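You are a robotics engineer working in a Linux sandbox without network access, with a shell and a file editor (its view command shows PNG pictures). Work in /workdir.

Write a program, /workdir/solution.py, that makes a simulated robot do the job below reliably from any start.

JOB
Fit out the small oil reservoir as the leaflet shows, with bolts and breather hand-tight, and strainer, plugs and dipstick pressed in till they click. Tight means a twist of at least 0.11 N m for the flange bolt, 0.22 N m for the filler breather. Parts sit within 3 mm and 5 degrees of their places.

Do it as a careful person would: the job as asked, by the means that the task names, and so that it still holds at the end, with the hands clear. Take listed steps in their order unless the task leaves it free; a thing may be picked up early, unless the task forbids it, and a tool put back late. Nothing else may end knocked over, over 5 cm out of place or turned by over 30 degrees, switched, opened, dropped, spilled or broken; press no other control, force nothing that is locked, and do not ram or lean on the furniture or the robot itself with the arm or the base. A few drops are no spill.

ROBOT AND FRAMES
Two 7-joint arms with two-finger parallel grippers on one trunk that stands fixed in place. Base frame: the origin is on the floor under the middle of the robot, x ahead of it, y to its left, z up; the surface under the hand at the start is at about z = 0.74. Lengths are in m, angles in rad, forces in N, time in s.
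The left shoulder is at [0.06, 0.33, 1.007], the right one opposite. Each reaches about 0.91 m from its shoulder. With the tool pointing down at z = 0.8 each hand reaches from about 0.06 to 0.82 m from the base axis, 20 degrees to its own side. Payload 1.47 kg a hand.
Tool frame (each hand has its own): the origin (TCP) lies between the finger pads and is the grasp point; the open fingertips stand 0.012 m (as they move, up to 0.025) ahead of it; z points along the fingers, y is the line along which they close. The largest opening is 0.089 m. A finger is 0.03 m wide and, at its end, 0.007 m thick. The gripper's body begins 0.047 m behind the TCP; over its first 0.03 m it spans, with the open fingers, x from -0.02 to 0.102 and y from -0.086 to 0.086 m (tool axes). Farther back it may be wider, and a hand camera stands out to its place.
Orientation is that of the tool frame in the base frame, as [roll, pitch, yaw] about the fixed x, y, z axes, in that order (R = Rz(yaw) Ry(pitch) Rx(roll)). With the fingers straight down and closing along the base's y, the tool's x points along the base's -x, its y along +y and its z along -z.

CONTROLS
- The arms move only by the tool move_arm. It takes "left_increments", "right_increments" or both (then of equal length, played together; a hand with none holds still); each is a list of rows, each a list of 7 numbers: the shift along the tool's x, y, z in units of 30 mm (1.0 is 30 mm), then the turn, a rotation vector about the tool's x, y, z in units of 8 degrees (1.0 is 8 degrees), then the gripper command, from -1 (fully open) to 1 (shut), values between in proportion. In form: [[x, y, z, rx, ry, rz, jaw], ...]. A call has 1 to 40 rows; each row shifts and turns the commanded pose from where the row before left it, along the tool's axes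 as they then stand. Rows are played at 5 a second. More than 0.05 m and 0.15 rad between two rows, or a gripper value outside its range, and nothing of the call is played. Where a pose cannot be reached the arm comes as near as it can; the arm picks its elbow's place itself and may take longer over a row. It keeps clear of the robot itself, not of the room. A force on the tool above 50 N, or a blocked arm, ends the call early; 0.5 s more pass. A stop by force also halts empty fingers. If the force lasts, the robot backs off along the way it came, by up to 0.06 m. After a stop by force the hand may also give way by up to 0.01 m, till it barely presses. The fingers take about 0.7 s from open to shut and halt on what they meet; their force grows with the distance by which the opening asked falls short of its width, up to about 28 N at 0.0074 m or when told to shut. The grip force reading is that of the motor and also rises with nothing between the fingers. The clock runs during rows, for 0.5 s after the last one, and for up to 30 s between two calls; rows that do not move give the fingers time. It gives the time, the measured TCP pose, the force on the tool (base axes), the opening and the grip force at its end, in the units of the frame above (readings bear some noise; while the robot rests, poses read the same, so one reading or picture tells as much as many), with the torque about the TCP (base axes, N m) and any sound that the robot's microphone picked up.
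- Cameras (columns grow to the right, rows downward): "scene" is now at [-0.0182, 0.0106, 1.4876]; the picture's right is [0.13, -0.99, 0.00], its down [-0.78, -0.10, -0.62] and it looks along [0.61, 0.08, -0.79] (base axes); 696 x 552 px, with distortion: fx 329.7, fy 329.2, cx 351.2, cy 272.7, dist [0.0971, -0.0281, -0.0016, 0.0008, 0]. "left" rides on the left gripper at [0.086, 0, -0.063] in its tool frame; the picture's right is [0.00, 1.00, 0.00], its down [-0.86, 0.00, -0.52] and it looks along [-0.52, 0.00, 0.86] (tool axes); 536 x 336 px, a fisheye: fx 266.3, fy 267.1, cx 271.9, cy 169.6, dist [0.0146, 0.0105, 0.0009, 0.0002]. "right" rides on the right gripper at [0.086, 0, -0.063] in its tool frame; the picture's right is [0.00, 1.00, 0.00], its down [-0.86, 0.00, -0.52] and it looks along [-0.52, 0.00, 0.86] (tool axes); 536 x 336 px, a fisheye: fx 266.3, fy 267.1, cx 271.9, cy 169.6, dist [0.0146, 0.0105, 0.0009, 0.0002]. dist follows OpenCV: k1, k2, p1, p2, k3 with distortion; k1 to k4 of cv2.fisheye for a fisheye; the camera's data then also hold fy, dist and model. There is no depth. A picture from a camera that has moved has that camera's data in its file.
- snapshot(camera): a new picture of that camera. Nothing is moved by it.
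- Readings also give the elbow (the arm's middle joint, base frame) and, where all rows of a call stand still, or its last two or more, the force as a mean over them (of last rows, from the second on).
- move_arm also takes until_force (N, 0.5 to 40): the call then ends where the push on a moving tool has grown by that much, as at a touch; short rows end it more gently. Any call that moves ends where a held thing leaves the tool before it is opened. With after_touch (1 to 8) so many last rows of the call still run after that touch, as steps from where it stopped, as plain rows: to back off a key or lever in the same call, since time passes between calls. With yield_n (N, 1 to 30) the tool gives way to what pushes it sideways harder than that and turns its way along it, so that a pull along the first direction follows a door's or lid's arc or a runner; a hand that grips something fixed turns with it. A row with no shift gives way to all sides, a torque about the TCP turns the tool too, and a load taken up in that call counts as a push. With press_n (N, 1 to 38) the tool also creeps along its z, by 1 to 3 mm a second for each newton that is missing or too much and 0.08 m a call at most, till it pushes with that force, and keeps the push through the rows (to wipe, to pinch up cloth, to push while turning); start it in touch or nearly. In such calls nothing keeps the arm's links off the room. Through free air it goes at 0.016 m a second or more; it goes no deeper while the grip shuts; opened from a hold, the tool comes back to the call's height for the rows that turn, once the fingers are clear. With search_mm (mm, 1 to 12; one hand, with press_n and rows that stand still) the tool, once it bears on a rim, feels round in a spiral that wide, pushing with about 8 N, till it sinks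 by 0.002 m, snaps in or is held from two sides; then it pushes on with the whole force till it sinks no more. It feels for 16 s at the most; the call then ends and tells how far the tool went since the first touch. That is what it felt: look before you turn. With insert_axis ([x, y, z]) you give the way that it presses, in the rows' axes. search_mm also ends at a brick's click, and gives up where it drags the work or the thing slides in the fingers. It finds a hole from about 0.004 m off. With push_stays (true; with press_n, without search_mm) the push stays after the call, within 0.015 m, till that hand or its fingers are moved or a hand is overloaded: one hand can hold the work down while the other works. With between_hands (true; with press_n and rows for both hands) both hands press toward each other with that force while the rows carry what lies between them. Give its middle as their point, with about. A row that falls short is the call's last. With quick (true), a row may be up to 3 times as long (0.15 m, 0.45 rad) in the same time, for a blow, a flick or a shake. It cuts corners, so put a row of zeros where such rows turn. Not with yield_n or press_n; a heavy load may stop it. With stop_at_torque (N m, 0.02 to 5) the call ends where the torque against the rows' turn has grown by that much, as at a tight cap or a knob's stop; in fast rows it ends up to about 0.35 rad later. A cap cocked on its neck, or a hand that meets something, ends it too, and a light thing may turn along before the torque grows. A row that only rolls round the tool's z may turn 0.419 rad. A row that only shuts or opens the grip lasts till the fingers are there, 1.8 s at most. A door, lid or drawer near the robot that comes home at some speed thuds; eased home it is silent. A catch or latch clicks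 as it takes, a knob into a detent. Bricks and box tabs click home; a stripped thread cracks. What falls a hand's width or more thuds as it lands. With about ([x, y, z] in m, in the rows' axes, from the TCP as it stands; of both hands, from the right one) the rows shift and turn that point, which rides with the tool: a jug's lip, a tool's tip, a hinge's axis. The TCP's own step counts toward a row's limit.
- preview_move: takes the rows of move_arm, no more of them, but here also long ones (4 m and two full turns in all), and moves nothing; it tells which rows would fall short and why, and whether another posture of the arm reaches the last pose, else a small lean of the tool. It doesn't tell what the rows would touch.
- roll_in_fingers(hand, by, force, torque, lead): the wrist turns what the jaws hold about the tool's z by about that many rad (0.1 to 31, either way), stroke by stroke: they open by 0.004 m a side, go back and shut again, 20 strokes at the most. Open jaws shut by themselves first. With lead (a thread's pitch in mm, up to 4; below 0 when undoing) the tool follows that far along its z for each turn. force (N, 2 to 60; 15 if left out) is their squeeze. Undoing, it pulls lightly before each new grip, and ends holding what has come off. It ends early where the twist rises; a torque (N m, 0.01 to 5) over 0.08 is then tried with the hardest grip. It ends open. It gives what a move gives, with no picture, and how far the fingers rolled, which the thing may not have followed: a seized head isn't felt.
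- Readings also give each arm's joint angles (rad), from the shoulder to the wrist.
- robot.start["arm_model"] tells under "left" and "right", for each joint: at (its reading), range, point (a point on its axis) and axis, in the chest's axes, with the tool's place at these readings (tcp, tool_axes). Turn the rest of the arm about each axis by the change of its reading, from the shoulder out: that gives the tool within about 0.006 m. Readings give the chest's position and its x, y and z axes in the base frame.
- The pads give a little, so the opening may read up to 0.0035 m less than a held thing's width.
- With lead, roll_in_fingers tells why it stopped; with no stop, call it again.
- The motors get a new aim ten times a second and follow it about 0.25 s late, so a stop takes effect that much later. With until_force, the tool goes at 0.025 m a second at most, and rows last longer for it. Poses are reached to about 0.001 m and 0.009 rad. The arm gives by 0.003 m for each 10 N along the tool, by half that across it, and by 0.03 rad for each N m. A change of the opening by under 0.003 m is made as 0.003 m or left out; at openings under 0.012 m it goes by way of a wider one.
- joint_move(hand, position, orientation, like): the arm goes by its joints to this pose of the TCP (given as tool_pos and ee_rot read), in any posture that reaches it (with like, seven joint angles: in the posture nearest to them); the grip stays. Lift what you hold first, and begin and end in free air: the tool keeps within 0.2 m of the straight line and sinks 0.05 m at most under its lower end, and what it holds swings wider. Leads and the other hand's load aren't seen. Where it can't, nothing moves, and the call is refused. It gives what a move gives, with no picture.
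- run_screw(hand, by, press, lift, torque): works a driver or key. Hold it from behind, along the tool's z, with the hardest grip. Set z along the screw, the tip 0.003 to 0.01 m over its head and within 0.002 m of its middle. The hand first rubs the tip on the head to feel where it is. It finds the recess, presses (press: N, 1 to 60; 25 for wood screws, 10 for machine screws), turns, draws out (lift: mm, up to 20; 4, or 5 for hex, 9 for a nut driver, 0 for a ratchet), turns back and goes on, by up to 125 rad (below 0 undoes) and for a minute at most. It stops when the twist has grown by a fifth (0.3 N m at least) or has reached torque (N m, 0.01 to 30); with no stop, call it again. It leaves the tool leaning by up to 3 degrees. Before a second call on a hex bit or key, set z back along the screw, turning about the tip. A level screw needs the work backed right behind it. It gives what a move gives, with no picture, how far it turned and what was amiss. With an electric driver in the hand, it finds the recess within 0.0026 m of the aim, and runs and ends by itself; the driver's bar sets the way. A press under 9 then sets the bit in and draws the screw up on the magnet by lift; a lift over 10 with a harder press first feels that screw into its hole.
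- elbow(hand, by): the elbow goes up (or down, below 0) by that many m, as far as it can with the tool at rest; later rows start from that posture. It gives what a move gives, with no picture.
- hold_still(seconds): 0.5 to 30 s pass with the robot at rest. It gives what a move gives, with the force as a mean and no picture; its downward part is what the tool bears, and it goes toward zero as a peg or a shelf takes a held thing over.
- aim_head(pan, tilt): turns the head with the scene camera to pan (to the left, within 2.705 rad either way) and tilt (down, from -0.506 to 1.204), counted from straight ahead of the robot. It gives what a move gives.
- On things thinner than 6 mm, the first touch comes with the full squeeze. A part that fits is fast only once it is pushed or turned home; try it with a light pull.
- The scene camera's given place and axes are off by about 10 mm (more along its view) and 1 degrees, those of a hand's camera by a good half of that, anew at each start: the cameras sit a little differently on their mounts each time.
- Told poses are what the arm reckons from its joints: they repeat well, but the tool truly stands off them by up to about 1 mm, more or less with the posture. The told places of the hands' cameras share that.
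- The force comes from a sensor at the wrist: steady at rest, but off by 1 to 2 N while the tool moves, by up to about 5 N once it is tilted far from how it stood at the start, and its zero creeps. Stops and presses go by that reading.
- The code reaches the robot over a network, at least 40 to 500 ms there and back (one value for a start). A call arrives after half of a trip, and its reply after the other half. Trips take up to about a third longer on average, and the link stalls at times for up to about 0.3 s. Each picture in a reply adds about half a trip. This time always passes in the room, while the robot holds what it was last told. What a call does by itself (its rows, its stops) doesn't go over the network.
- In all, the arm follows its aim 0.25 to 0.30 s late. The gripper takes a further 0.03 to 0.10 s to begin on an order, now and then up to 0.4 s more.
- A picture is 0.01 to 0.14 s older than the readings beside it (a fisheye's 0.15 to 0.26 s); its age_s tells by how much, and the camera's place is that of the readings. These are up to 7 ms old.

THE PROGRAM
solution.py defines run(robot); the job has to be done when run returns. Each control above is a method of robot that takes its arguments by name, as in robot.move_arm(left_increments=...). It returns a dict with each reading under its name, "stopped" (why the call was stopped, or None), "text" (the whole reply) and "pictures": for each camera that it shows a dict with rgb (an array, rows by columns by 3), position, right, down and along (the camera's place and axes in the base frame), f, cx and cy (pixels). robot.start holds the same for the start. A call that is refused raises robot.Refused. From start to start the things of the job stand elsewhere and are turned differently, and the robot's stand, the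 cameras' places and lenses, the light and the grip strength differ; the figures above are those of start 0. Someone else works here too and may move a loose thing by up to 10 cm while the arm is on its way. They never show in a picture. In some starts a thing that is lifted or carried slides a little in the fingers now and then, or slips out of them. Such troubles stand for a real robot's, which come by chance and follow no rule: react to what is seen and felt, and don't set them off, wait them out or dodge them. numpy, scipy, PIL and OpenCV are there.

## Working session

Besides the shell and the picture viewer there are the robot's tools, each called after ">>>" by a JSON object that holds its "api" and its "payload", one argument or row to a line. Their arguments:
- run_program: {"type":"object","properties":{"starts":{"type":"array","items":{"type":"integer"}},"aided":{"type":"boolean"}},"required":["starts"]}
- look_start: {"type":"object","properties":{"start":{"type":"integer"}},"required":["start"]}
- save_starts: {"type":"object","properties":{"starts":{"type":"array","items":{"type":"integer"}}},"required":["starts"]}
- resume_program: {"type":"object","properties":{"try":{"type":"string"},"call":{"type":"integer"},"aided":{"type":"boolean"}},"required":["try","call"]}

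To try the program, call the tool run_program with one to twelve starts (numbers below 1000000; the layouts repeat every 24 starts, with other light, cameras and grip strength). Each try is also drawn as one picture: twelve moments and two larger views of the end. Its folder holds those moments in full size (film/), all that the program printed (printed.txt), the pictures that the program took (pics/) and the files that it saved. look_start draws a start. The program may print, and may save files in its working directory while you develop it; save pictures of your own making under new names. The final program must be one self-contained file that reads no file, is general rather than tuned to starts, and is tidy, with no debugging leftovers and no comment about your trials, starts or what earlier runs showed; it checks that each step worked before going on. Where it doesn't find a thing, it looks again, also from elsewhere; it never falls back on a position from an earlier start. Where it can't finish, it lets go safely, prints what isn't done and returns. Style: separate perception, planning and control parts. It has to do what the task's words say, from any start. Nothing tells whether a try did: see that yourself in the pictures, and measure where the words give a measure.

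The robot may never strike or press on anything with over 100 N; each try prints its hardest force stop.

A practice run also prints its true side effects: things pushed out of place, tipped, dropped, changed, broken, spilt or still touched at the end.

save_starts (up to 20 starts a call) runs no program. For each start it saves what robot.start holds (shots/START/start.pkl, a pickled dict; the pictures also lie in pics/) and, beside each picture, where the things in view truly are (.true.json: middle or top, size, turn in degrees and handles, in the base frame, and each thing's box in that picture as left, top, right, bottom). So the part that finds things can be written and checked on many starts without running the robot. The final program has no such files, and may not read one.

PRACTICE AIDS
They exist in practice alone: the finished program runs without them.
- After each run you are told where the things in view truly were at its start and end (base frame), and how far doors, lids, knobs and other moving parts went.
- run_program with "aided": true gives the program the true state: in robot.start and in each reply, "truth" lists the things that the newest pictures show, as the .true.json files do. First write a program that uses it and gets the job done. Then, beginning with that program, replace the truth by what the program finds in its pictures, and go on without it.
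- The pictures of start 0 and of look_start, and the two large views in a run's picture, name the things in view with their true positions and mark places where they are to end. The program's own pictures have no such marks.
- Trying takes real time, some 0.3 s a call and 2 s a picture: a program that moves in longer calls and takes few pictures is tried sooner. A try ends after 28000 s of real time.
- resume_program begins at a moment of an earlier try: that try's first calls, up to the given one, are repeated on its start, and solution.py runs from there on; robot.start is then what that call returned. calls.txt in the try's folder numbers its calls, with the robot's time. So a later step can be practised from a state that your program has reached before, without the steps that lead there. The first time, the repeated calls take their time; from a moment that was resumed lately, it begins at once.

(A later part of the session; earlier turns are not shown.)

```bash
cd /workdir && cat src/e_planning.py && sed -n 1,200p src/f_grasping.py
```

```text
# ======================================================================================
# Planning
# ======================================================================================

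APPROACH = 0.09     # how far the hands are drawn back before and after a handover
DETOUR = 2.0        # the cost of standing a part on the bench and taking it again

# Where things may stand that have not been found yet, in the reservoir's axes.
UNSEEN_PARTS = Shape([block(-400, 600, -800, 800, -136, -5)], step=1)
UNSEEN_LEAFLET = Shape([block(190, 600, -800, 800, -136, 135)], step=1)


class Arm:
    """One arm's kinematics, with the elbow kept up."""
    FREE = [0, 1, 3, 4, 5, 6]
    MAX_SWING = 165 * DEG       # of the heading, from straight away from the shoulder

    def __init__(self, name, start):
        model = start["arm_model"][name]
        chest = Frame(np.array(start["chest position"]), np.array(start["chest axes"]).T)
        self.name, self.zero, self.limits = name, np.array(model["at"]), np.array(model["range"])
        self.points, self.axes = chest.out(np.array(model["point"])), unit(np.array(model["axis"]) @ chest.axes.T)
        self.tool = chest @ Frame(np.array(model["tcp"]), Rotation.from_matrix(np.array(model["tool_axes"]).T).as_matrix())
        self.shoulder, self.sense = self.points[0], np.sign(self.axes[0, 2])
        self.side = np.sign(self.shoulder[1])

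    def outward(self, points):
        return bearing(points[..., :3] - self.shoulder)

    def swing(self, poses):
        return wrap(poses[..., 3] - self.outward(poses))

    def distance(self, point):
        return np.linalg.norm((point[..., :3] - self.shoulder)[..., :2], axis=-1)

    def forward(self, angles):
        """The TCP, the tool's axes, and each joint's point and axis, for rows of joint angles."""
        turns = turn(((angles - self.zero)[..., None] * self.axes).reshape(-1, 3)).reshape(-1, 7, 3, 3)
        axes, shift = np.tile(np.eye(3), (len(angles), 1, 1)), np.zeros((len(angles), 3))
        joint_points, joint_axes = [], []
        for i in range(7):
            joint_points.append(axes @ self.points[i] + shift)
            joint_axes.append(axes @ self.axes[i])
            axes = axes @ turns[:, i]
            shift = joint_points[-1] - axes @ self.points[i]
        return axes @ self.tool.at + shift, axes @ self.tool.axes, np.stack(joint_points, 1), np.stack(joint_axes, 1)

    def solve(self, poses):
        """Joint angles for these poses, and the strain of each (infinite where out of reach)."""
        wanted = tool_axes(poses)
        angles = np.tile([0, 0.3, 0, 1.8, 0, 1.1, 0], (len(poses), 1))
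        angles[:, 0], angles[:, 6] = self.sense * self.outward(poses), -self.sense * self.swing(poses)
        low, high = self.limits.T + [[0.08], [-0.08]]
        low[3], low[5] = 0.62, 0.2      # short of the stretched arm and the stretched wrist
        todo = np.arange(len(poses))
        for _ in range(18):
            at, axes, joint_points, joint_axes = self.forward(angles[todo])
            error = np.c_[poses[todo, :3] - at, 0.15 * np.cross(axes, wanted[todo], axis=1).sum(2)]
            off = np.linalg.norm(error, axis=1) > 0.5 * MM
            slopes = np.concatenate([np.cross(joint_axes, at[:, None] - joint_points), 0.3 * joint_axes], 2)
            slopes, todo = slopes[off][:, self.FREE], todo[off]
            if not len(todo):
                break
            step = np.linalg.solve(slopes @ slopes.transpose(0, 2, 1) + 1e-4 * np.eye(6), slopes @ error[off, :, None])[..., 0]
            angles[todo[:, None], self.FREE] += step * 0.5 / np.maximum(np.abs(step).max(1, keepdims=True), 0.5)
            angles = np.clip(angles, low, high)
        strain = (2 * np.maximum(1.0 - angles[:, 3], 0) + np.maximum(angles[:, 3] - 2.7, 0)
                  + 2 * np.maximum(0.45 - angles[:, 5], 0) + np.maximum(np.abs(angles[:, 6]) - 2.3, 0))
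        strain[todo] = np.inf
        strain[np.abs(self.swing(poses)) > self.MAX_SWING] = np.inf
        return angles, strain

    def forearm(self, angles):
        """Points on the underside of the wrist and forearm."""
        joints = self.forward(angles)[2]
        middles = joints[:, 5, None] + np.linspace(0, 1, 6)[:, None] * (joints[:, 3] - joints[:, 5])[:, None]
        ball = np.vstack([ring(60, -15, count=8), ring(35, -50, count=6), [[0, 0, -0.06]]])
        return (middles[:, :, None] + ball).reshape(len(angles), -1, 3)


class Terrain:
    """How high things stand over each spot, padded by each of MARGINS (sideways, upward, over the bench)."""
    CELL, CORNER, CELLS = 2.5 * MM, np.array([-0.05, -0.95]), (520, 760)
    TIGHT, SNUG, EASY, WIDE = range(4)
    MARGINS = np.array([(0, 0.8, 0), (5, 2, 1.5), (10, 4, 3), (17.5, 20, 25)]) * MM

    def __init__(self, bench, obstacles):
        self.bench = bench
        tops = np.zeros(self.CELLS, np.float32)
        pieces = [frame.out(solid.corners) for shape, frame in obstacles for solid in shape.solids]
        for corners in sorted(pieces, key=lambda corners: corners[:, 2].max()):
            cells = np.round((corners[:, :2] - self.CORNER) / self.CELL).astype(np.int32)
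            cv2.fillConvexPoly(tops, cv2.convexHull(cells[:, ::-1].copy()), float(corners[:, 2].max()))
        self.layers = []
        for sideways, upward, over_bench in self.MARGINS:
            disc = cv2.getStructuringElement(cv2.MORPH_ELLIPSE, (2 * round(sideways / self.CELL) + 1,) * 2)
            self.layers.append(np.maximum(cv2.dilate(tops, disc) + upward, bench + over_bench))

    def height(self, points, layer):
        i, j = (np.clip((points[..., k] - self.CORNER[k]) / self.CELL + 0.5, 0, self.CELLS[k] - 1).astype(np.int32)
                for k in (0, 1))
        return self.layers[layer][i, j]

    def room(self, points, layer):
        """The least height of each set of points over the terrain; below 0 they run into it."""
        return (points[..., 2] - self.height(points, layer)).min(-1)

    def rise_needed(self, poses, cloud):
        """How far each pose has to be raised for this cloud (tool axes) to travel freely."""
        return np.maximum(-self.room(clouds_at(poses, cloud), self.WIDE), 0)


def clouds_at(poses, cloud):
    return (cloud.astype(np.float32) @ tool_axes(poses).astype(np.float32).transpose(0, 2, 1)
            + poses[:, None, :3].astype(np.float32))


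def plan_route(arm, terrain, start, goal, cloud):
    """The poses of a way from over `start` to over `goal` that clears the terrain.

    The start's heading is counted on from the bearing of the arm, so that it tells the way round.
    """
    def with_swing(pose, swing):
        return np.r_[pose[:3], swing, pose[4]]

    def drawn_in(pose, distance):
        nearer = pose.copy()
        nearer[:2] = (arm.shoulder + level(arm.outward(pose)) * min(distance, arm.distance(pose)))[:2]
        return nearer

    first, last = with_swing(start, start[3] - arm.outward(start)), with_swing(goal, arm.swing(goal))
    middle = (first + last) / 2
    level_middle = middle * [1, 1, 1, 1, 0]
    best = None
    for stops in ([], [drawn_in(middle, 0.55)], [drawn_in(level_middle, 0.5)],
                  [drawn_in(first, arm.distance(first) - 0.12), drawn_in(last, arm.distance(last) - 0.12)]):
        corners = [first, *stops, last]
        poses = np.vstack([np.linspace(a, b, 2 + int(np.linalg.norm((b - a) * [1, 1, 1, 0.13, 0.3]) / 0.012))[:-1]
                           for a, b in zip(corners, corners[1:])] + [last])
        poses[:, 3] += arm.outward(poses)
        poses[:, 2] = upper_hull(ndimage.maximum_filter1d(poses[:, 2] + terrain.rise_needed(poses, cloud), 3))
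        misses = np.isinf(arm.solve(poses[::2])[1]).sum()
        if best is None or misses < best[0]:
            best = misses, poses
        if not misses:
            break
    return best[1]


def upper_hull(values):
    """The lowest arch that lies over all these values."""
    knots = [0]
    while knots[-1] < len(values) - 1:
        rest = np.arange(knots[-1] + 1, len(values))
        knots.append(rest[np.argmax((values[rest] - values[knots[-1]]) / (rest - knots[-1]))])
    return np.interp(np.arange(len(values)), knots, values[knots])


def plan_view(arm, terrain, now, target, distance, slant, earlier=(), sightlines=None):
    """A pose from which the hand's camera shows the target, from another side than `earlier` eyes."""
    swing, lean, scale, aside = grid(span(-160, 160, 20) * DEG, span(-15, 45, 15) * DEG,
                                     [1, 1.3, 1.7], np.array([0, -14, 14]) * DEG).T
    dip = CAMERA_DIP + aside
    local = CAMERA_AT + distance * scale[:, None] * np.c_[-np.sin(dip), 0 * dip, np.cos(dip)]
    poses = poses_holding(local, target, arm.outward(target) + swing, lean)
    eyes = poses[:, :3] + tool_axes(poses) @ CAMERA_AT
    towards = unit(eyes - target)
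    cost = (1.5 * np.abs(np.arccos(towards[:, 2]) - slant) + 1.5 * (scale - 1) + np.abs(aside) + 0.4 * np.abs(lean)
            + 0.1 * np.abs(arm.swing(poses) - arm.swing(now)) + 0.5 * np.linalg.norm(poses[:, :3] - now[:3], axis=1))
    for eye in earlier:
        cost += 3 * np.maximum(45 * DEG - np.arccos(np.clip(towards @ unit(eye - target), -1, 1)), 0)
    rays = target + span(0.02, 0.2, 0.01)[:, None] * towards[:, None]
    cost += 4 * ((sightlines or terrain).room(rays, Terrain.SNUG) < 0)
    angles, strain = arm.solve(poses)
    for i in np.argsort(cost + strain):
        if np.isinf(strain[i]):
            break
        if (not terrain.rise_needed(poses[[i]], hand_cloud(89))[0]
                and terrain.room(arm.forearm(angles[[i]]), Terrain.WIDE)[0] > 0):
            return poses[i]
    return None



def terrain_of(scene, *leaving_out, wary=False):
    """The known things as terrain. A wary one also allows for anything that has not been found."""
    obstacles = scene.solids(*leaving_out)
    if wary:
        obstacles.append((UNSEEN_PARTS, scene.tank))
    if not scene.all(LEAFLET)[0].known:
        obstacles.append((UNSEEN_LEAFLET, scene.tank))
    return Terrain(scene.z, obstacles)


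@dataclass
class Grasp:
    """How a hand holds a part."""
    kind: Kind
    grip: Grip
    held: Frame         # the part in tool axes

    @property
    def lean(self):
        """The lean of the hand at which the part stands upright."""
        return np.arctan2(self.held.axis[0], -self.held.axis[2])

    @property
    def spin(self):
        """The upright part's turn from the hand's heading."""
        return bearing(tool_axes([0, 0, 0, 0, self.lean]) @ self.held.axes[:, 0])

    @property
    def load(self):
        corners = self.kind.shape.corners[::3] if self.kind.radius < 0.05 else skin(self.kind.shape.solids, 0.01)
        return self.held.out(corners)

    def cloud(self, slack):
        """The hand, both shut on the part and opened by `slack`."""
        return np.vstack([hand_cloud(round((self.grip.width + slack) / MM)),
                          skin(fingers(round(self.grip.width / MM)).solids[:2], 7.5 * MM)])

    def poses(self, point, headings):
        """The tool poses that hold the part upright at this point."""
        return poses_holding(self.held.at, point, np.atleast_1d(headings), self.lean)


@lru_cache(maxsize=None)
def placements(kind, grip, degrees):
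    """Rows of x, z (tool axes) and cost: where on the pads the grip's middle may lie, for this lean of the part."""
    tip, axis = fingertip(grip.width), np.array([np.sin(degrees * DEG), -np.cos(degrees * DEG)])
    spots = grid(span(-0.018, 0.018, 3 * MM), tip - span(-0.003, 0.021, 1.5 * MM))

    def inside_pad(along, across):
        points = spots[:, None] + along[:, None] * axis + across[:, None] * [-axis[1], axis[0]]
        return np.minimum(15 * MM - np.abs(points[..., 0]), tip - points[..., 1])

    along = span(-grip.length / 2, grip.length / 2, 0.25 * MM)
    contact = (inside_pad(along, 0 * along) > 1 * MM).mean(1) * grip.length
    usable = contact > min(0.45 * grip.length, 7 * MM) + (0.008 if grip.length > 0.03 else 0)
    for solid in kind.shape.solids if not grip.middle[0] else ():
        low, high = solid.bottom[0, 2] - grip.middle[2], solid.top[0, 2] - grip.middle[2]
        proud = np.linalg.norm(solid.corners[:, :2], axis=1).max() ** 2 - (grip.width / 2) ** 2
        if proud > 1e-6 and not low < 0 < high:
            along, across = grid(span(low, high, 2 * MM), span(-1, 1, 0.25) * np.sqrt(proud)).T
            usable &= inside_pad(along, across).max(1) < -1.5 * MM
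    ends = (np.array([-1, 1]) * kind.half_height - grip.middle[2]) * axis[1]
    usable &= spots[:, 1] + ends.min() - kind.radius * abs(axis[0]) * bool(kind.low_grips) > -0.040
    costs = 1.5 * (1 - contact / grip.length) + 25 * np.abs(spots[:, 0]) + 5 * (tip - spots[:, 1])
    rows = np.c_[spots, costs][usable]
    return np.array([row for x in np.unique(rows[:, 0]) for same in [rows[rows[:, 0] == x]]
                     for row in same[:same[:, 2].argmin() + 1][-4:]]).reshape(-1, 3)


def rate(arm, terrain, poses, cloud, rise=0.05, well=0):
    """The cost of coming down by `rise` to each pose; infinite if it is out of reach or runs into something."""
    costs = np.full(len(poses), np.inf)
    points = clouds_at(raised(poses, well), cloud)
    fits = np.flatnonzero(terrain.room(points, Terrain.TIGHT) >= 0)
    if len(fits):
        angles, strain = arm.solve(np.vstack([poses[fits], raised(poses[fits], rise)]))
        costs[fits] = (strain.reshape(2, -1).max(0) + 0.03 * np.abs(arm.swing(poses[fits]))
                       + 1.2 * (terrain.room(points[fits], Terrain.SNUG) < 0)
                       + 0.3 * (terrain.room(points[fits], Terrain.EASY) < 0))
        costs[fits[terrain.room(arm.forearm(angles[:len(fits)]), Terrain.EASY) < 0]] = np.inf
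    return costs


def cheapest_first(costs, rest_of, batch=150):
    """Yield (cost, index) by rising cost; `rest_of` gives for some indices the part of it that is slow to work out."""
    order, waiting = np.argsort(costs), []
    for first in range(0, len(order), batch):
        some = order[first:first + batch]
        waiting = sorted([*waiting, *zip(costs[some] + rest_of(some), some)])
        bound = costs[order[first + batch]] if first + batch < len(order) else np.inf
        while waiting and waiting[0][0] < bound:
            yield waiting.pop(0)


@dataclass
class Move:
    """A pose of one arm at which it takes or leaves a part."""
    arm: Arm
    pose: np.ndarray
    grasp: Grasp
    cost: float
    slack: float = 10 * MM      # by how much the jaws stand wider than the part


HEADINGS = np.arange(24) * 15 * DEG
LEANS = [0, 5, -5, 10, -10, 15, -15, 20, -20, 25, -25, 30, -30, 37, 45, 52, 60]     # degrees


def picks(arm, terrain, thing, grips, max_lean=np.pi):
    """Yield the ways of taking the thing where it rests, the cheapest first."""
    frame, options = thing.frame, []
    for index, grip in enumerate(grips):
        if np.sin(frame.tilt) > 0.1:
            attitudes = [(bearing(frame.axis), frame.tilt), (bearing(frame.axis) + np.pi, -frame.tilt)]
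        else:
            attitudes = [(heading, frame.tilt) for heading in (frame.yaw - np.array(grip.spins) if grip.spins else HEADINGS)]
        for (heading, tilt), lean in ((attitude, lean) for attitude in attitudes for lean in LEANS):
            if abs(lean) * DEG <= max_lean:
                options += [(x, 0, z, heading, lean * DEG, cost + abs(lean) * DEG + 0.4 * (slack < 0.02), slack, index)
                            for x, z, cost in placements(thing.kind, grip, round(lean + tilt / DEG))
                            for slack in (0.02, 0.009)]
    if not options:
        return
    options = np.array(options)
    middles = frame.out(np.array([grip.middle for grip in grips]))
    poses = poses_holding(options[:, :3], middles[options[:, 7].astype(int)], options[:, 3], options[:, 4])
    rise = 0.1 if thing.kind is DIPSTICK else 0.05

    def rest_of(some):
        costs = np.zeros(len(some))
        for slack in np.unique(options[some, 6]):
            same = options[some, 6] == slack
            costs[same] = rate(arm, terrain, poses[some[same]], Grasp(thing.kind, grips[0], frame).cloud(slack), rise)
        return costs

    for cost, i in cheapest_first(options[:, 5], rest_of):
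        grasp = Grasp(thing.kind, grips[int(options[i, 7])], tool_frame(poses[i]).inverse() @ frame)
        yield Move(arm, poses[i], grasp, cost, options[i, 6])


def free_grasps(kind, max_lean):
    """Every way of holding a part by its fitting grip, with its cost, the cheapest first."""
    grip, grasps = kind.grips[0], []
    for lean in (lean for lean in LEANS if abs(lean) * DEG <= max_lean):
        axes = tool_axes([0, 0, 0, 0, lean * DEG]).T
        grasps += [(cost + abs(lean) * DEG, Grasp(kind, grip, Frame(np.array([x, 0, z]) - axes @ grip.middle, axes)))
                   for x, z, cost in placements(kind, grip, lean)]
    return sorted(grasps, key=lambda pair: pair[0])


def rate_seat(arm, terrain, tank, seat, grasp, headings):
    """The poses that hold the part home on its seat with these headings, and their costs."""
    poses = grasp.poses(tank.out(seat.home), headings)
    return poses, rate(arm, terrain, poses, grasp.cloud(0.011), seat.clear + 0.012, seat.well)


def plan_put(arm, terrain, tank, seat, grasp):
    """The best way of putting the held part on its seat, if there is one."""
    if abs(grasp.lean) > seat.max_lean + 3 * DEG:
        return None
    headings = tank.yaw - grasp.spin + np.array([0, np.pi]) if seat.keyed else HEADINGS
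    poses, costs = rate_seat(arm, terrain, tank, seat, grasp, headings)
    best = costs.argmin()
    return Move(arm, poses[best], grasp, costs[best] + abs(grasp.lean)) if np.isfinite(costs[best]) else None


def best_put(arm, terrain, tank, seat):
    """The best way of putting a part on its seat, with the grasp left free."""
    best = None
    for cost, grasp in free_grasps(seat.kind, seat.max_lean):
        if best and cost > best.cost - 0.3:
            break
        put = plan_put(arm, terrain, tank, replace(seat, keyed=False), grasp)
        if put and (best is None or cost + put.cost < best.cost):
            best = replace(put, cost=cost + put.cost)
    return best


def free_spots(scene, terrain, kind, arms):
    """Seats on the bare bench for standing a part up, handy for these arms, the best first."""
    cells = np.argwhere(np.ones(Terrain.CELLS)[::8, ::8]) * 8
    points = np.c_[Terrain.CORNER + cells * Terrain.CELL, np.full(len(cells), scene.z + kind.half_height)]
    room = ndimage.distance_transform_edt(terrain.layers[Terrain.TIGHT] < scene.z + 3 * MM)[tuple(cells.T)] * Terrain.CELL
    inset = np.array([cv2.pointPolygonTest(np.float32(scene.outline[:, :2]), point[:2], True) for point in points])
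    costs = sum(np.abs(arm.distance(points) - 0.45) for arm in arms) - 6 * np.minimum(room - kind.radius, 0.07)
    usable = np.flatnonzero((room > kind.radius + 0.025) & (inset > kind.radius + 0.05))
    return [Seat(kind, scene.tank.into(points[i]), 0, 0.01, 65 * DEG) for i in usable[np.argsort(costs[usable])][:24:3]]


def plan_set_down(arm, scene, terrain, grasp):
    """A pose at which the held part, standing or lying, meets a free spot of the bench."""
    lean = grasp.lean if abs(grasp.lean) < 65 * DEG else wrap(grasp.lean, np.pi / 2)
    cloud, best = np.vstack([grasp.cloud(0.011), grasp.load]), (np.inf, None)
    for spot in free_spots(scene, terrain, grasp.kind, [arm]):
        poses = poses_holding(grasp.held.at, scene.tank.out(spot.home), HEADINGS, lean)
        poses = raised(poses, scene.z - clouds_at(poses, cloud)[..., 2].min(1))
        costs = rate(arm, terrain, poses, cloud, well=4 * MM)
        if costs.min() < best[0] - 0.3:
```

```bash
cd /workdir && sed -n 200,400p src/f_grasping.py && cat src/g_control.py
```

```text
        if costs.min() < best[0] - 0.3:
            best = costs.min(), poses[costs.argmin()]
    return best[1]


@dataclass
class Handover:
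    """The poses at which one hand passes a part to the other."""
    giving: np.ndarray
    taking: np.ndarray
    grasp: Grasp        # of the taking hand
    cost: float


def taking_pose(part, grasp, heading):
    """The tool pose with this heading that has this grasp on the part."""
    tilt = np.arctan2(part.axis @ level(heading), part.axis[2])
    return poses_holding(grasp.held.at, part.at, [heading], [wrap(grasp.lean - tilt)])[0]


def backed(poses, distance):
    """The poses drawn back along the fingers."""
    return poses - np.concatenate([tool_axes(poses)[..., 2] * distance, np.zeros(np.shape(poses)[:-1] + (2,))], -1)


def plan_handover(giver, taker, terrain, given, taken):
    """Where the giver, holding the part with `given`, can offer it for the taker to get the grasp `taken`."""
    offer, best = grid(span(0.34, 0.5, 0.08), [-0.1, 0, 0.1], terrain.bench + np.array([0.1, 0.16, 0.22, 0.28]),
                       np.array([-110, -90, -70, 70, 90, 110]) * DEG, span(-90, 90, 15) * DEG), None
    for about in (0, np.pi):
        nominal = taking_pose(tool_frame(np.zeros(5)) @ given.held, taken, about)
        mine, theirs = clouds_at(np.zeros((1, 5)), given.cloud(0.02))[0], clouds_at(nominal[None], taken.cloud(0.02))[0]
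        if min(KDTree(mine[a]).query(theirs[b])[0].min() - gap for a, b, gap in (
                (slice(None), slice(None), 2.5 * MM), (slice(None), taken.cloud(0.02)[:, 2] < -0.03, 0.015),
                (given.cloud(0.02)[:, 2] < -0.03, slice(None), 0.015))) < 0:
            continue
        giving = poses_holding(given.held.at, offer[:, :3], offer[:, 3], offer[:, 4])
        leans = wrap(nominal[4] + np.cos(about) * offer[:, 4])
        taking = poses_holding(taken.held.at, offer[:, :3], offer[:, 3] + about, leans)
        apart = (backed(giving, 0.2) - backed(taking, 0.2))[:, 1] * giver.side
        over = offer[:, 2] - terrain.height(offer[:, :3], Terrain.WIDE)
        costs = (0.3 * (offer[:, 4] ** 2 + leans ** 2) + 3 * (offer[:, 2] - terrain.bench) + np.abs(offer[:, 1])
                 + 1.0 * (offer[:, 2] - over > terrain.bench + 0.08))
        usable = np.flatnonzero((apart > 0.2) & (np.abs(leans) < 100 * DEG))

        def rest_of(some):
            total = 0
            for arm, poses, grasp in ((giver, giving[usable[some]], given), (taker, taking[usable[some]], taken)):
                for at in (poses, backed(poses, APPROACH)):
                    blocked = terrain.rise_needed(at, np.vstack([grasp.cloud(0.02), grasp.load])) > 0
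                    total = total + np.where(blocked, np.inf, rate(arm, terrain, at, np.zeros((1, 3)), 0.03) / 2)
            return total

        for cost, i in islice(cheapest_first(costs[usable], rest_of, 60), 1):
            if best is None or cost < best.cost:
                best = Handover(giving[usable[i]], taking[usable[i]], taken, cost)
    return best


@dataclass
class Plan:
    """One trip of a part: to its seat, or to a spot on the bench from where it can get there."""
    pick: Move
    handover: Handover
    put: Move
    seat: Seat

    @property
    def cost(self):
        return self.pick.cost + self.put.cost + (self.handover.cost if self.handover else 0)


def plan_carry(arms, terrain, tank, thing, seat):
    """The cheapest way of taking an upright part to the seat in one hand."""
    best, puts = None, {}
    for arm in arms:
        for pick in picks(arm, terrain, thing, thing.kind.grips, seat.max_lean):
            if best and pick.cost > best.cost - 0.3:
                break
            grasp = pick.grasp
            key = (arm, *np.round([*grasp.held.at / MM, grasp.lean / DEG, seat.keyed * grasp.spin / DEG]))
            if key not in puts:
                puts[key] = plan_put(arm, terrain, tank, seat, grasp)
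                if puts[key] and (best is None or pick.cost + puts[key].cost < best.cost):
                    best = Plan(pick, None, puts[key], seat)
    return best


def plan_turn_over(giver, terrain, thing, put, seat):
    """The cheapest way of handing a part that is not upright to the arm of `put`."""
    for pick in islice(picks(giver, terrain, thing, thing.kind.low_grips), 40):
        handover = plan_handover(giver, put.arm, terrain, pick.grasp, put.grasp)
        if handover:
            return Plan(pick, handover, put, seat)
    return None


def pairings(arms, scene, seats):
    """Loose parts, each with one of these seats and the arm that is handiest for both; the best first."""
    things = [thing for thing in scene.things if thing.known and not thing.seat and thing.kind in [s.kind for s in seats]]

    def effort(arm, thing, seat):
        reaches = np.array([arm.distance(thing.frame.at), arm.distance(scene.tank.out(seat.home))])
        return (reaches / 0.7) ** 6 @ [1, thing.frame.tilt < 6 * DEG] + 1000 * (thing.kind is not seat.kind)

    efforts = np.array([effort(arm, thing, seat) for thing in things for seat in seats for arm in arms])
    efforts = efforts.reshape(len(things), len(seats), len(arms))
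    pairs = [(things[i].setbacks, efforts[i, j].min(), i, j) for i, j in zip(*linear_sum_assignment(efforts.min(2)))]
    return [(things[i], seats[j], arms[efforts[i, j].argmin()]) for *_, i, j in sorted(pairs) if things[i].kind is seats[j].kind]


def plan_trip(arms, scene, thing, seat):
    """The next trip that brings the part nearer to its seat, if there is one."""
    terrain = terrain_of(scene, thing)
    puts = sorted(filter(None, (best_put(arm, terrain, scene.tank, seat) for arm in arms)), key=lambda put: put.cost)
    if not puts:
        return None

    def trips_to(target, ends):
        if thing.frame.tilt < 6 * DEG:
            return [plan_carry([put.arm for put in ends], terrain, scene.tank, thing, target)]
        return [plan_turn_over(giver, terrain, thing, put, target) for put in ends for giver in arms if giver is not put.arm]

    best = min(filter(None, trips_to(seat, puts)), key=lambda plan: plan.cost, default=None)
    to_beat = best.pick.cost + best.put.cost - puts[0].cost - DETOUR if best else np.inf
    for arm in arms if to_beat > 0 else ():
        for spot in free_spots(scene, terrain, thing.kind, [arm, puts[0].arm]):
            put = best_put(arm, terrain, scene.tank, spot)
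            plan = put and min(filter(None, trips_to(spot, [put])), key=lambda plan: plan.cost, default=None)
            if plan and plan.pick.cost + plan.put.cost < to_beat:
                best, to_beat = plan, plan.pick.cost + plan.put.cost
            if put:
                break
    return best


@dataclass
class Strokes:
    """How an arm screws a part in: with this grasp, from the highest heading down to the lowest, again and again."""
    arm: Arm
    grasp: Grasp
    highest: float
    lowest: float
    cost: float


def plan_strokes(arm, terrain, tank, seat):
    """The grasp and the range of headings with which this arm best screws the part in, if it can."""
    headings, best = arm.outward(tank.out(seat.home)) + span(-150, 150, 15) * DEG, None
    for cost, grasp in free_grasps(seat.kind, seat.max_lean):
        if best and cost > best.cost - 0.3:
            break
        costs = rate_seat(arm, terrain, tank, replace(seat, clear=0.02), grasp, headings)[1]
        for first, last in ((a, b) for a in range(len(costs)) for b in range(a + 6, len(costs))):
            total = cost + abs(grasp.lean) + costs[first:last + 1].max() + 6 / (last - first)
            if np.isfinite(total) and (best is None or total < best.cost):
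                best = Strokes(arm, grasp, headings[last], headings[first], total)
    return best


def plan_tap(arm, terrain, points):
    """The best way of bringing the shut fingertips down on one of these points, if there is one."""
    index, headings, leans = grid(np.arange(len(points)), HEADINGS, np.array([0, 12, 24]) * DEG).T
    local = np.c_[-15 * MM * (leans > 0), 0 * leans, np.full(len(leans), fingertip(0))]
    poses = poses_holding(local, points[index.astype(int)], headings, leans)
    costs = rate(arm, terrain, poses, hand_cloud(0), well=8 * MM) + 3 * leans
    return Move(arm, poses[costs.argmin()], None, costs.min()) if np.isfinite(costs.min()) else None

# ======================================================================================
# Control
# ======================================================================================

class Hand:
    """One arm with its gripper, wrist sensor and camera."""

    def __init__(self, link, name):
        self.link, self.name, self.arm = link, name, Arm(name, link.reading)
        self.jaw = -1.0
        self.mount = np.zeros(6)        # the camera's mounting error
        self.bench_tint = (0, 0)        # the bench's colour to this camera
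        self.tank = None                # where this hand finds the reservoir
        self.thing = self.grasp = None  # what it holds, and how
        self.home = np.r_[self.arm.shoulder[:2] + [0.2, 0.22 * self.arm.side], 1.1, self.arm.side * 48 * DEG, 0]

    def read(self, key):
        return np.array(self.link.reading[f"{self.name}_{key}"])

    @property
    def tool(self):
        return Frame(self.read("tool_pos"), Rotation.from_euler("xyz", self.read("ee_rot")).as_matrix())

    @property
    def gap(self):
        return float(self.read("finger_gap"))

    @property
    def pose(self):
        """The tool's pose, its heading counted the way round that the wrist has really turned."""
        pose = pose_of(self.tool)
        swing, wrist = self.arm.swing(pose), -self.arm.sense * self.read("joint angles")[6]
        if abs(swing) > 100 * DEG and abs(wrist) > 1:
            swing = wrist + wrap(swing - wrist)
        pose[3] = self.arm.outward(pose) + swing
        return pose

    @property
    def cloud(self):
        hand = hand_cloud(round(self.gap / MM))
        return np.vstack([hand, self.grasp.load]) if self.thing else hand

    def play(self, rows, **options):
        """Play rows of shifts (m) and turns (rad) in tool axes."""
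        rows = [[*(row[:3] / 0.03).tolist(), *(row[3:] / (8 * DEG)).tolist(), self.jaw] for row in np.array(rows, float)]
        for first in range(0, len(rows), 40):
            reply = self.link.call("move_arm", **{f"{self.name}_increments": rows[first:first + 40]}, **options)
            if reply["stopped"]:
                break
        if self.thing and self.gap < 1.5 * MM:
            raise Trouble(f"the {self.let_go().kind.name} has slipped out of the fingers")
        return reply

    def follow(self, poses, step=0.045, swing=0.14, **options):
        """Go through these poses, starting and ending gently, by at most `step` and `swing` a row."""
        poses = np.vstack([self.pose, poses])
        poses[:, 3] = np.unwrap(poses[:, 3])
        change = np.diff(poses, axis=0)
        effort = np.r_[0, np.cumsum(1e-9 + np.maximum(np.linalg.norm(change[:, :3], axis=1) / step,
                                                      np.linalg.norm(change[:, 3:], axis=1) / swing))]
        pace = np.ones(int(np.ceil(effort[-1] + 0.5)))
        if len(pace) > 2:
            pace = np.r_[0.35, 0.75, pace[2:], 0.75, 0.35]
        marks = np.cumsum(pace) * effort[-1] / pace.sum()
        frames = [self.tool, *map(tool_frame, np.array([np.interp(marks, effort, column) for column in poses.T]).T)]
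        steps = [a.inverse() @ b for a, b in zip(frames, frames[1:])]
        return self.play([*(np.r_[s.at, rotvec_of(s.axes)] for s in steps), np.zeros(6)], **options)

    def miss(self, pose):
        """How far the fingers are from where this pose puts them."""
        probes = np.array([[0, 0, 0.02], [0.03, 0, 0.02]])
        return np.linalg.norm(self.tool.out(probes) - tool_frame(pose).out(probes), axis=1).max()

    def glide(self, poses, **options):
        """Follow the poses through free air, and make sure of arriving."""
        poses = np.atleast_2d(poses)
        if self.thing:
            options = {"step": 0.03, "swing": 0.12, **options}
        reply = self.follow(poses, **options)
        if reply["stopped"] or self.miss(poses[-1]) > 8 * MM:
            raise Trouble(f"the {self.name} arm did not get there: {reply['stopped'] or 'it fell short'}")

    def settle(self, pose):
        for _ in range(3):
            if self.miss(pose) < 0.8 * MM:
                break
            self.glide(pose)

    def travel(self, goal, terrain):
        """Rise, cross over the terrain and come down at the goal."""
        route = plan_route(self.arm, terrain, self.pose, goal, self.cloud)
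        if route[0, 2] > self.pose[2] + 2 * MM:
            self.glide(route[0])
        self.glide(route)
        if route[-1, 2] > goal[2] + 1 * MM:
            self.glide(goal)

    def let_go(self):
        """Take the held thing to be left where it is now, and return it."""
        thing, self.thing = self.thing, None
        thing.frame = self.tool @ self.grasp.held
        return thing

    def open(self, gap):
        self.jaw = float(np.clip(1 - 2 * gap / OPENING, -1, 1))
        return self.play([np.zeros(6)])

    def shut(self):
        self.jaw = 1.0
        return self.play([np.zeros(6)])

    def grip(self, grip):
        """Shut the jaws. Tells whether what they hold is as wide as this grip."""
        self.shut()
        return grip.width - 4 * MM < self.gap < grip.width * (1.16 if len(grip.spins) > 2 else 1) + 1.5 * MM

    def touch(self, pose, force=3):
        """Go slowly toward this pose until something bears. Tells whether it did."""
        return bool(self.follow([pose], step=3 * MM, until_force=force)["stopped"])

    def push_down(self, force, rows, **options):
        down = (self.tool.axes.T @ -UP).tolist()
        self.play([np.zeros(6)] * rows, press_n=force, insert_axis=down, **options)

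    def ease_off(self):
        self.push_down(2, 8, yield_n=1)

    def feel_in(self):
        """Feel round for the hole that the held part has missed."""
        self.push_down(8, 3, search_mm=4)
        self.ease_off()

    def press_home(self):
        """Push down harder and harder, giving way sideways, until something clicks."""
        for force in (15, 22, 28, 33, 38):
            if not self.link.clicked:
                self.push_down(force, 8, yield_n=1)
        self.ease_off()

    def swivel(self, point, angle, lead=0, pace=0.14, **options):
        """Turn about the plumb line through this point, rising by `lead` for each turn."""
        count, tool = int(abs(angle) / pace) + 1, self.tool
        step = Frame(point + UP * lead * angle / count / (2 * np.pi), about_z(angle / count)) @ Frame(-point)
        step = tool.inverse() @ step @ tool
        return self.play([np.r_[step.at, rotvec_of(step.axes)]] * count + [np.zeros(6)], **options)

    def twist(self, point):
        """The torque on the tool about the plumb line through this point."""
        return (self.read("torque") + np.cross(self.tool.at - point, self.read("wrist_force")))[2]

    def unwind(self, pose):
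        """Go by the joints to this pose in free air, with the elbow up and the wrist unwound."""
        orientation = Rotation.from_matrix(tool_axes(pose)).as_euler("xyz")
        self.link.call("joint_move", hand=self.name, position=pose[:3].tolist(), orientation=orientation.tolist(),
                       like=self.arm.solve(pose[None])[0][0].tolist())

    def look(self):
        picture = self.link.call("snapshot", camera=self.name)["pictures"][self.name]
        return View(picture, self.tool, self.gap, self.mount, self.bench_tint)


class Link:
    """The robot, with its latest readings."""

    def __init__(self, robot):
        self.robot, self.reading = robot, robot.start
        self.clicked = False        # whether a click has been heard since this was last cleared

    def call(self, control, **arguments):
        try:
            reply = getattr(self.robot, control)(**arguments)
        except self.robot.Refused as refusal:
            raise Trouble(f"{control} was refused: {refusal}") from refusal
        self.clicked |= any(word in str(reply.get("heard")) for word in ("snap", "click"))
        if "clock" in reply:
            self.reading = reply
        return reply
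```

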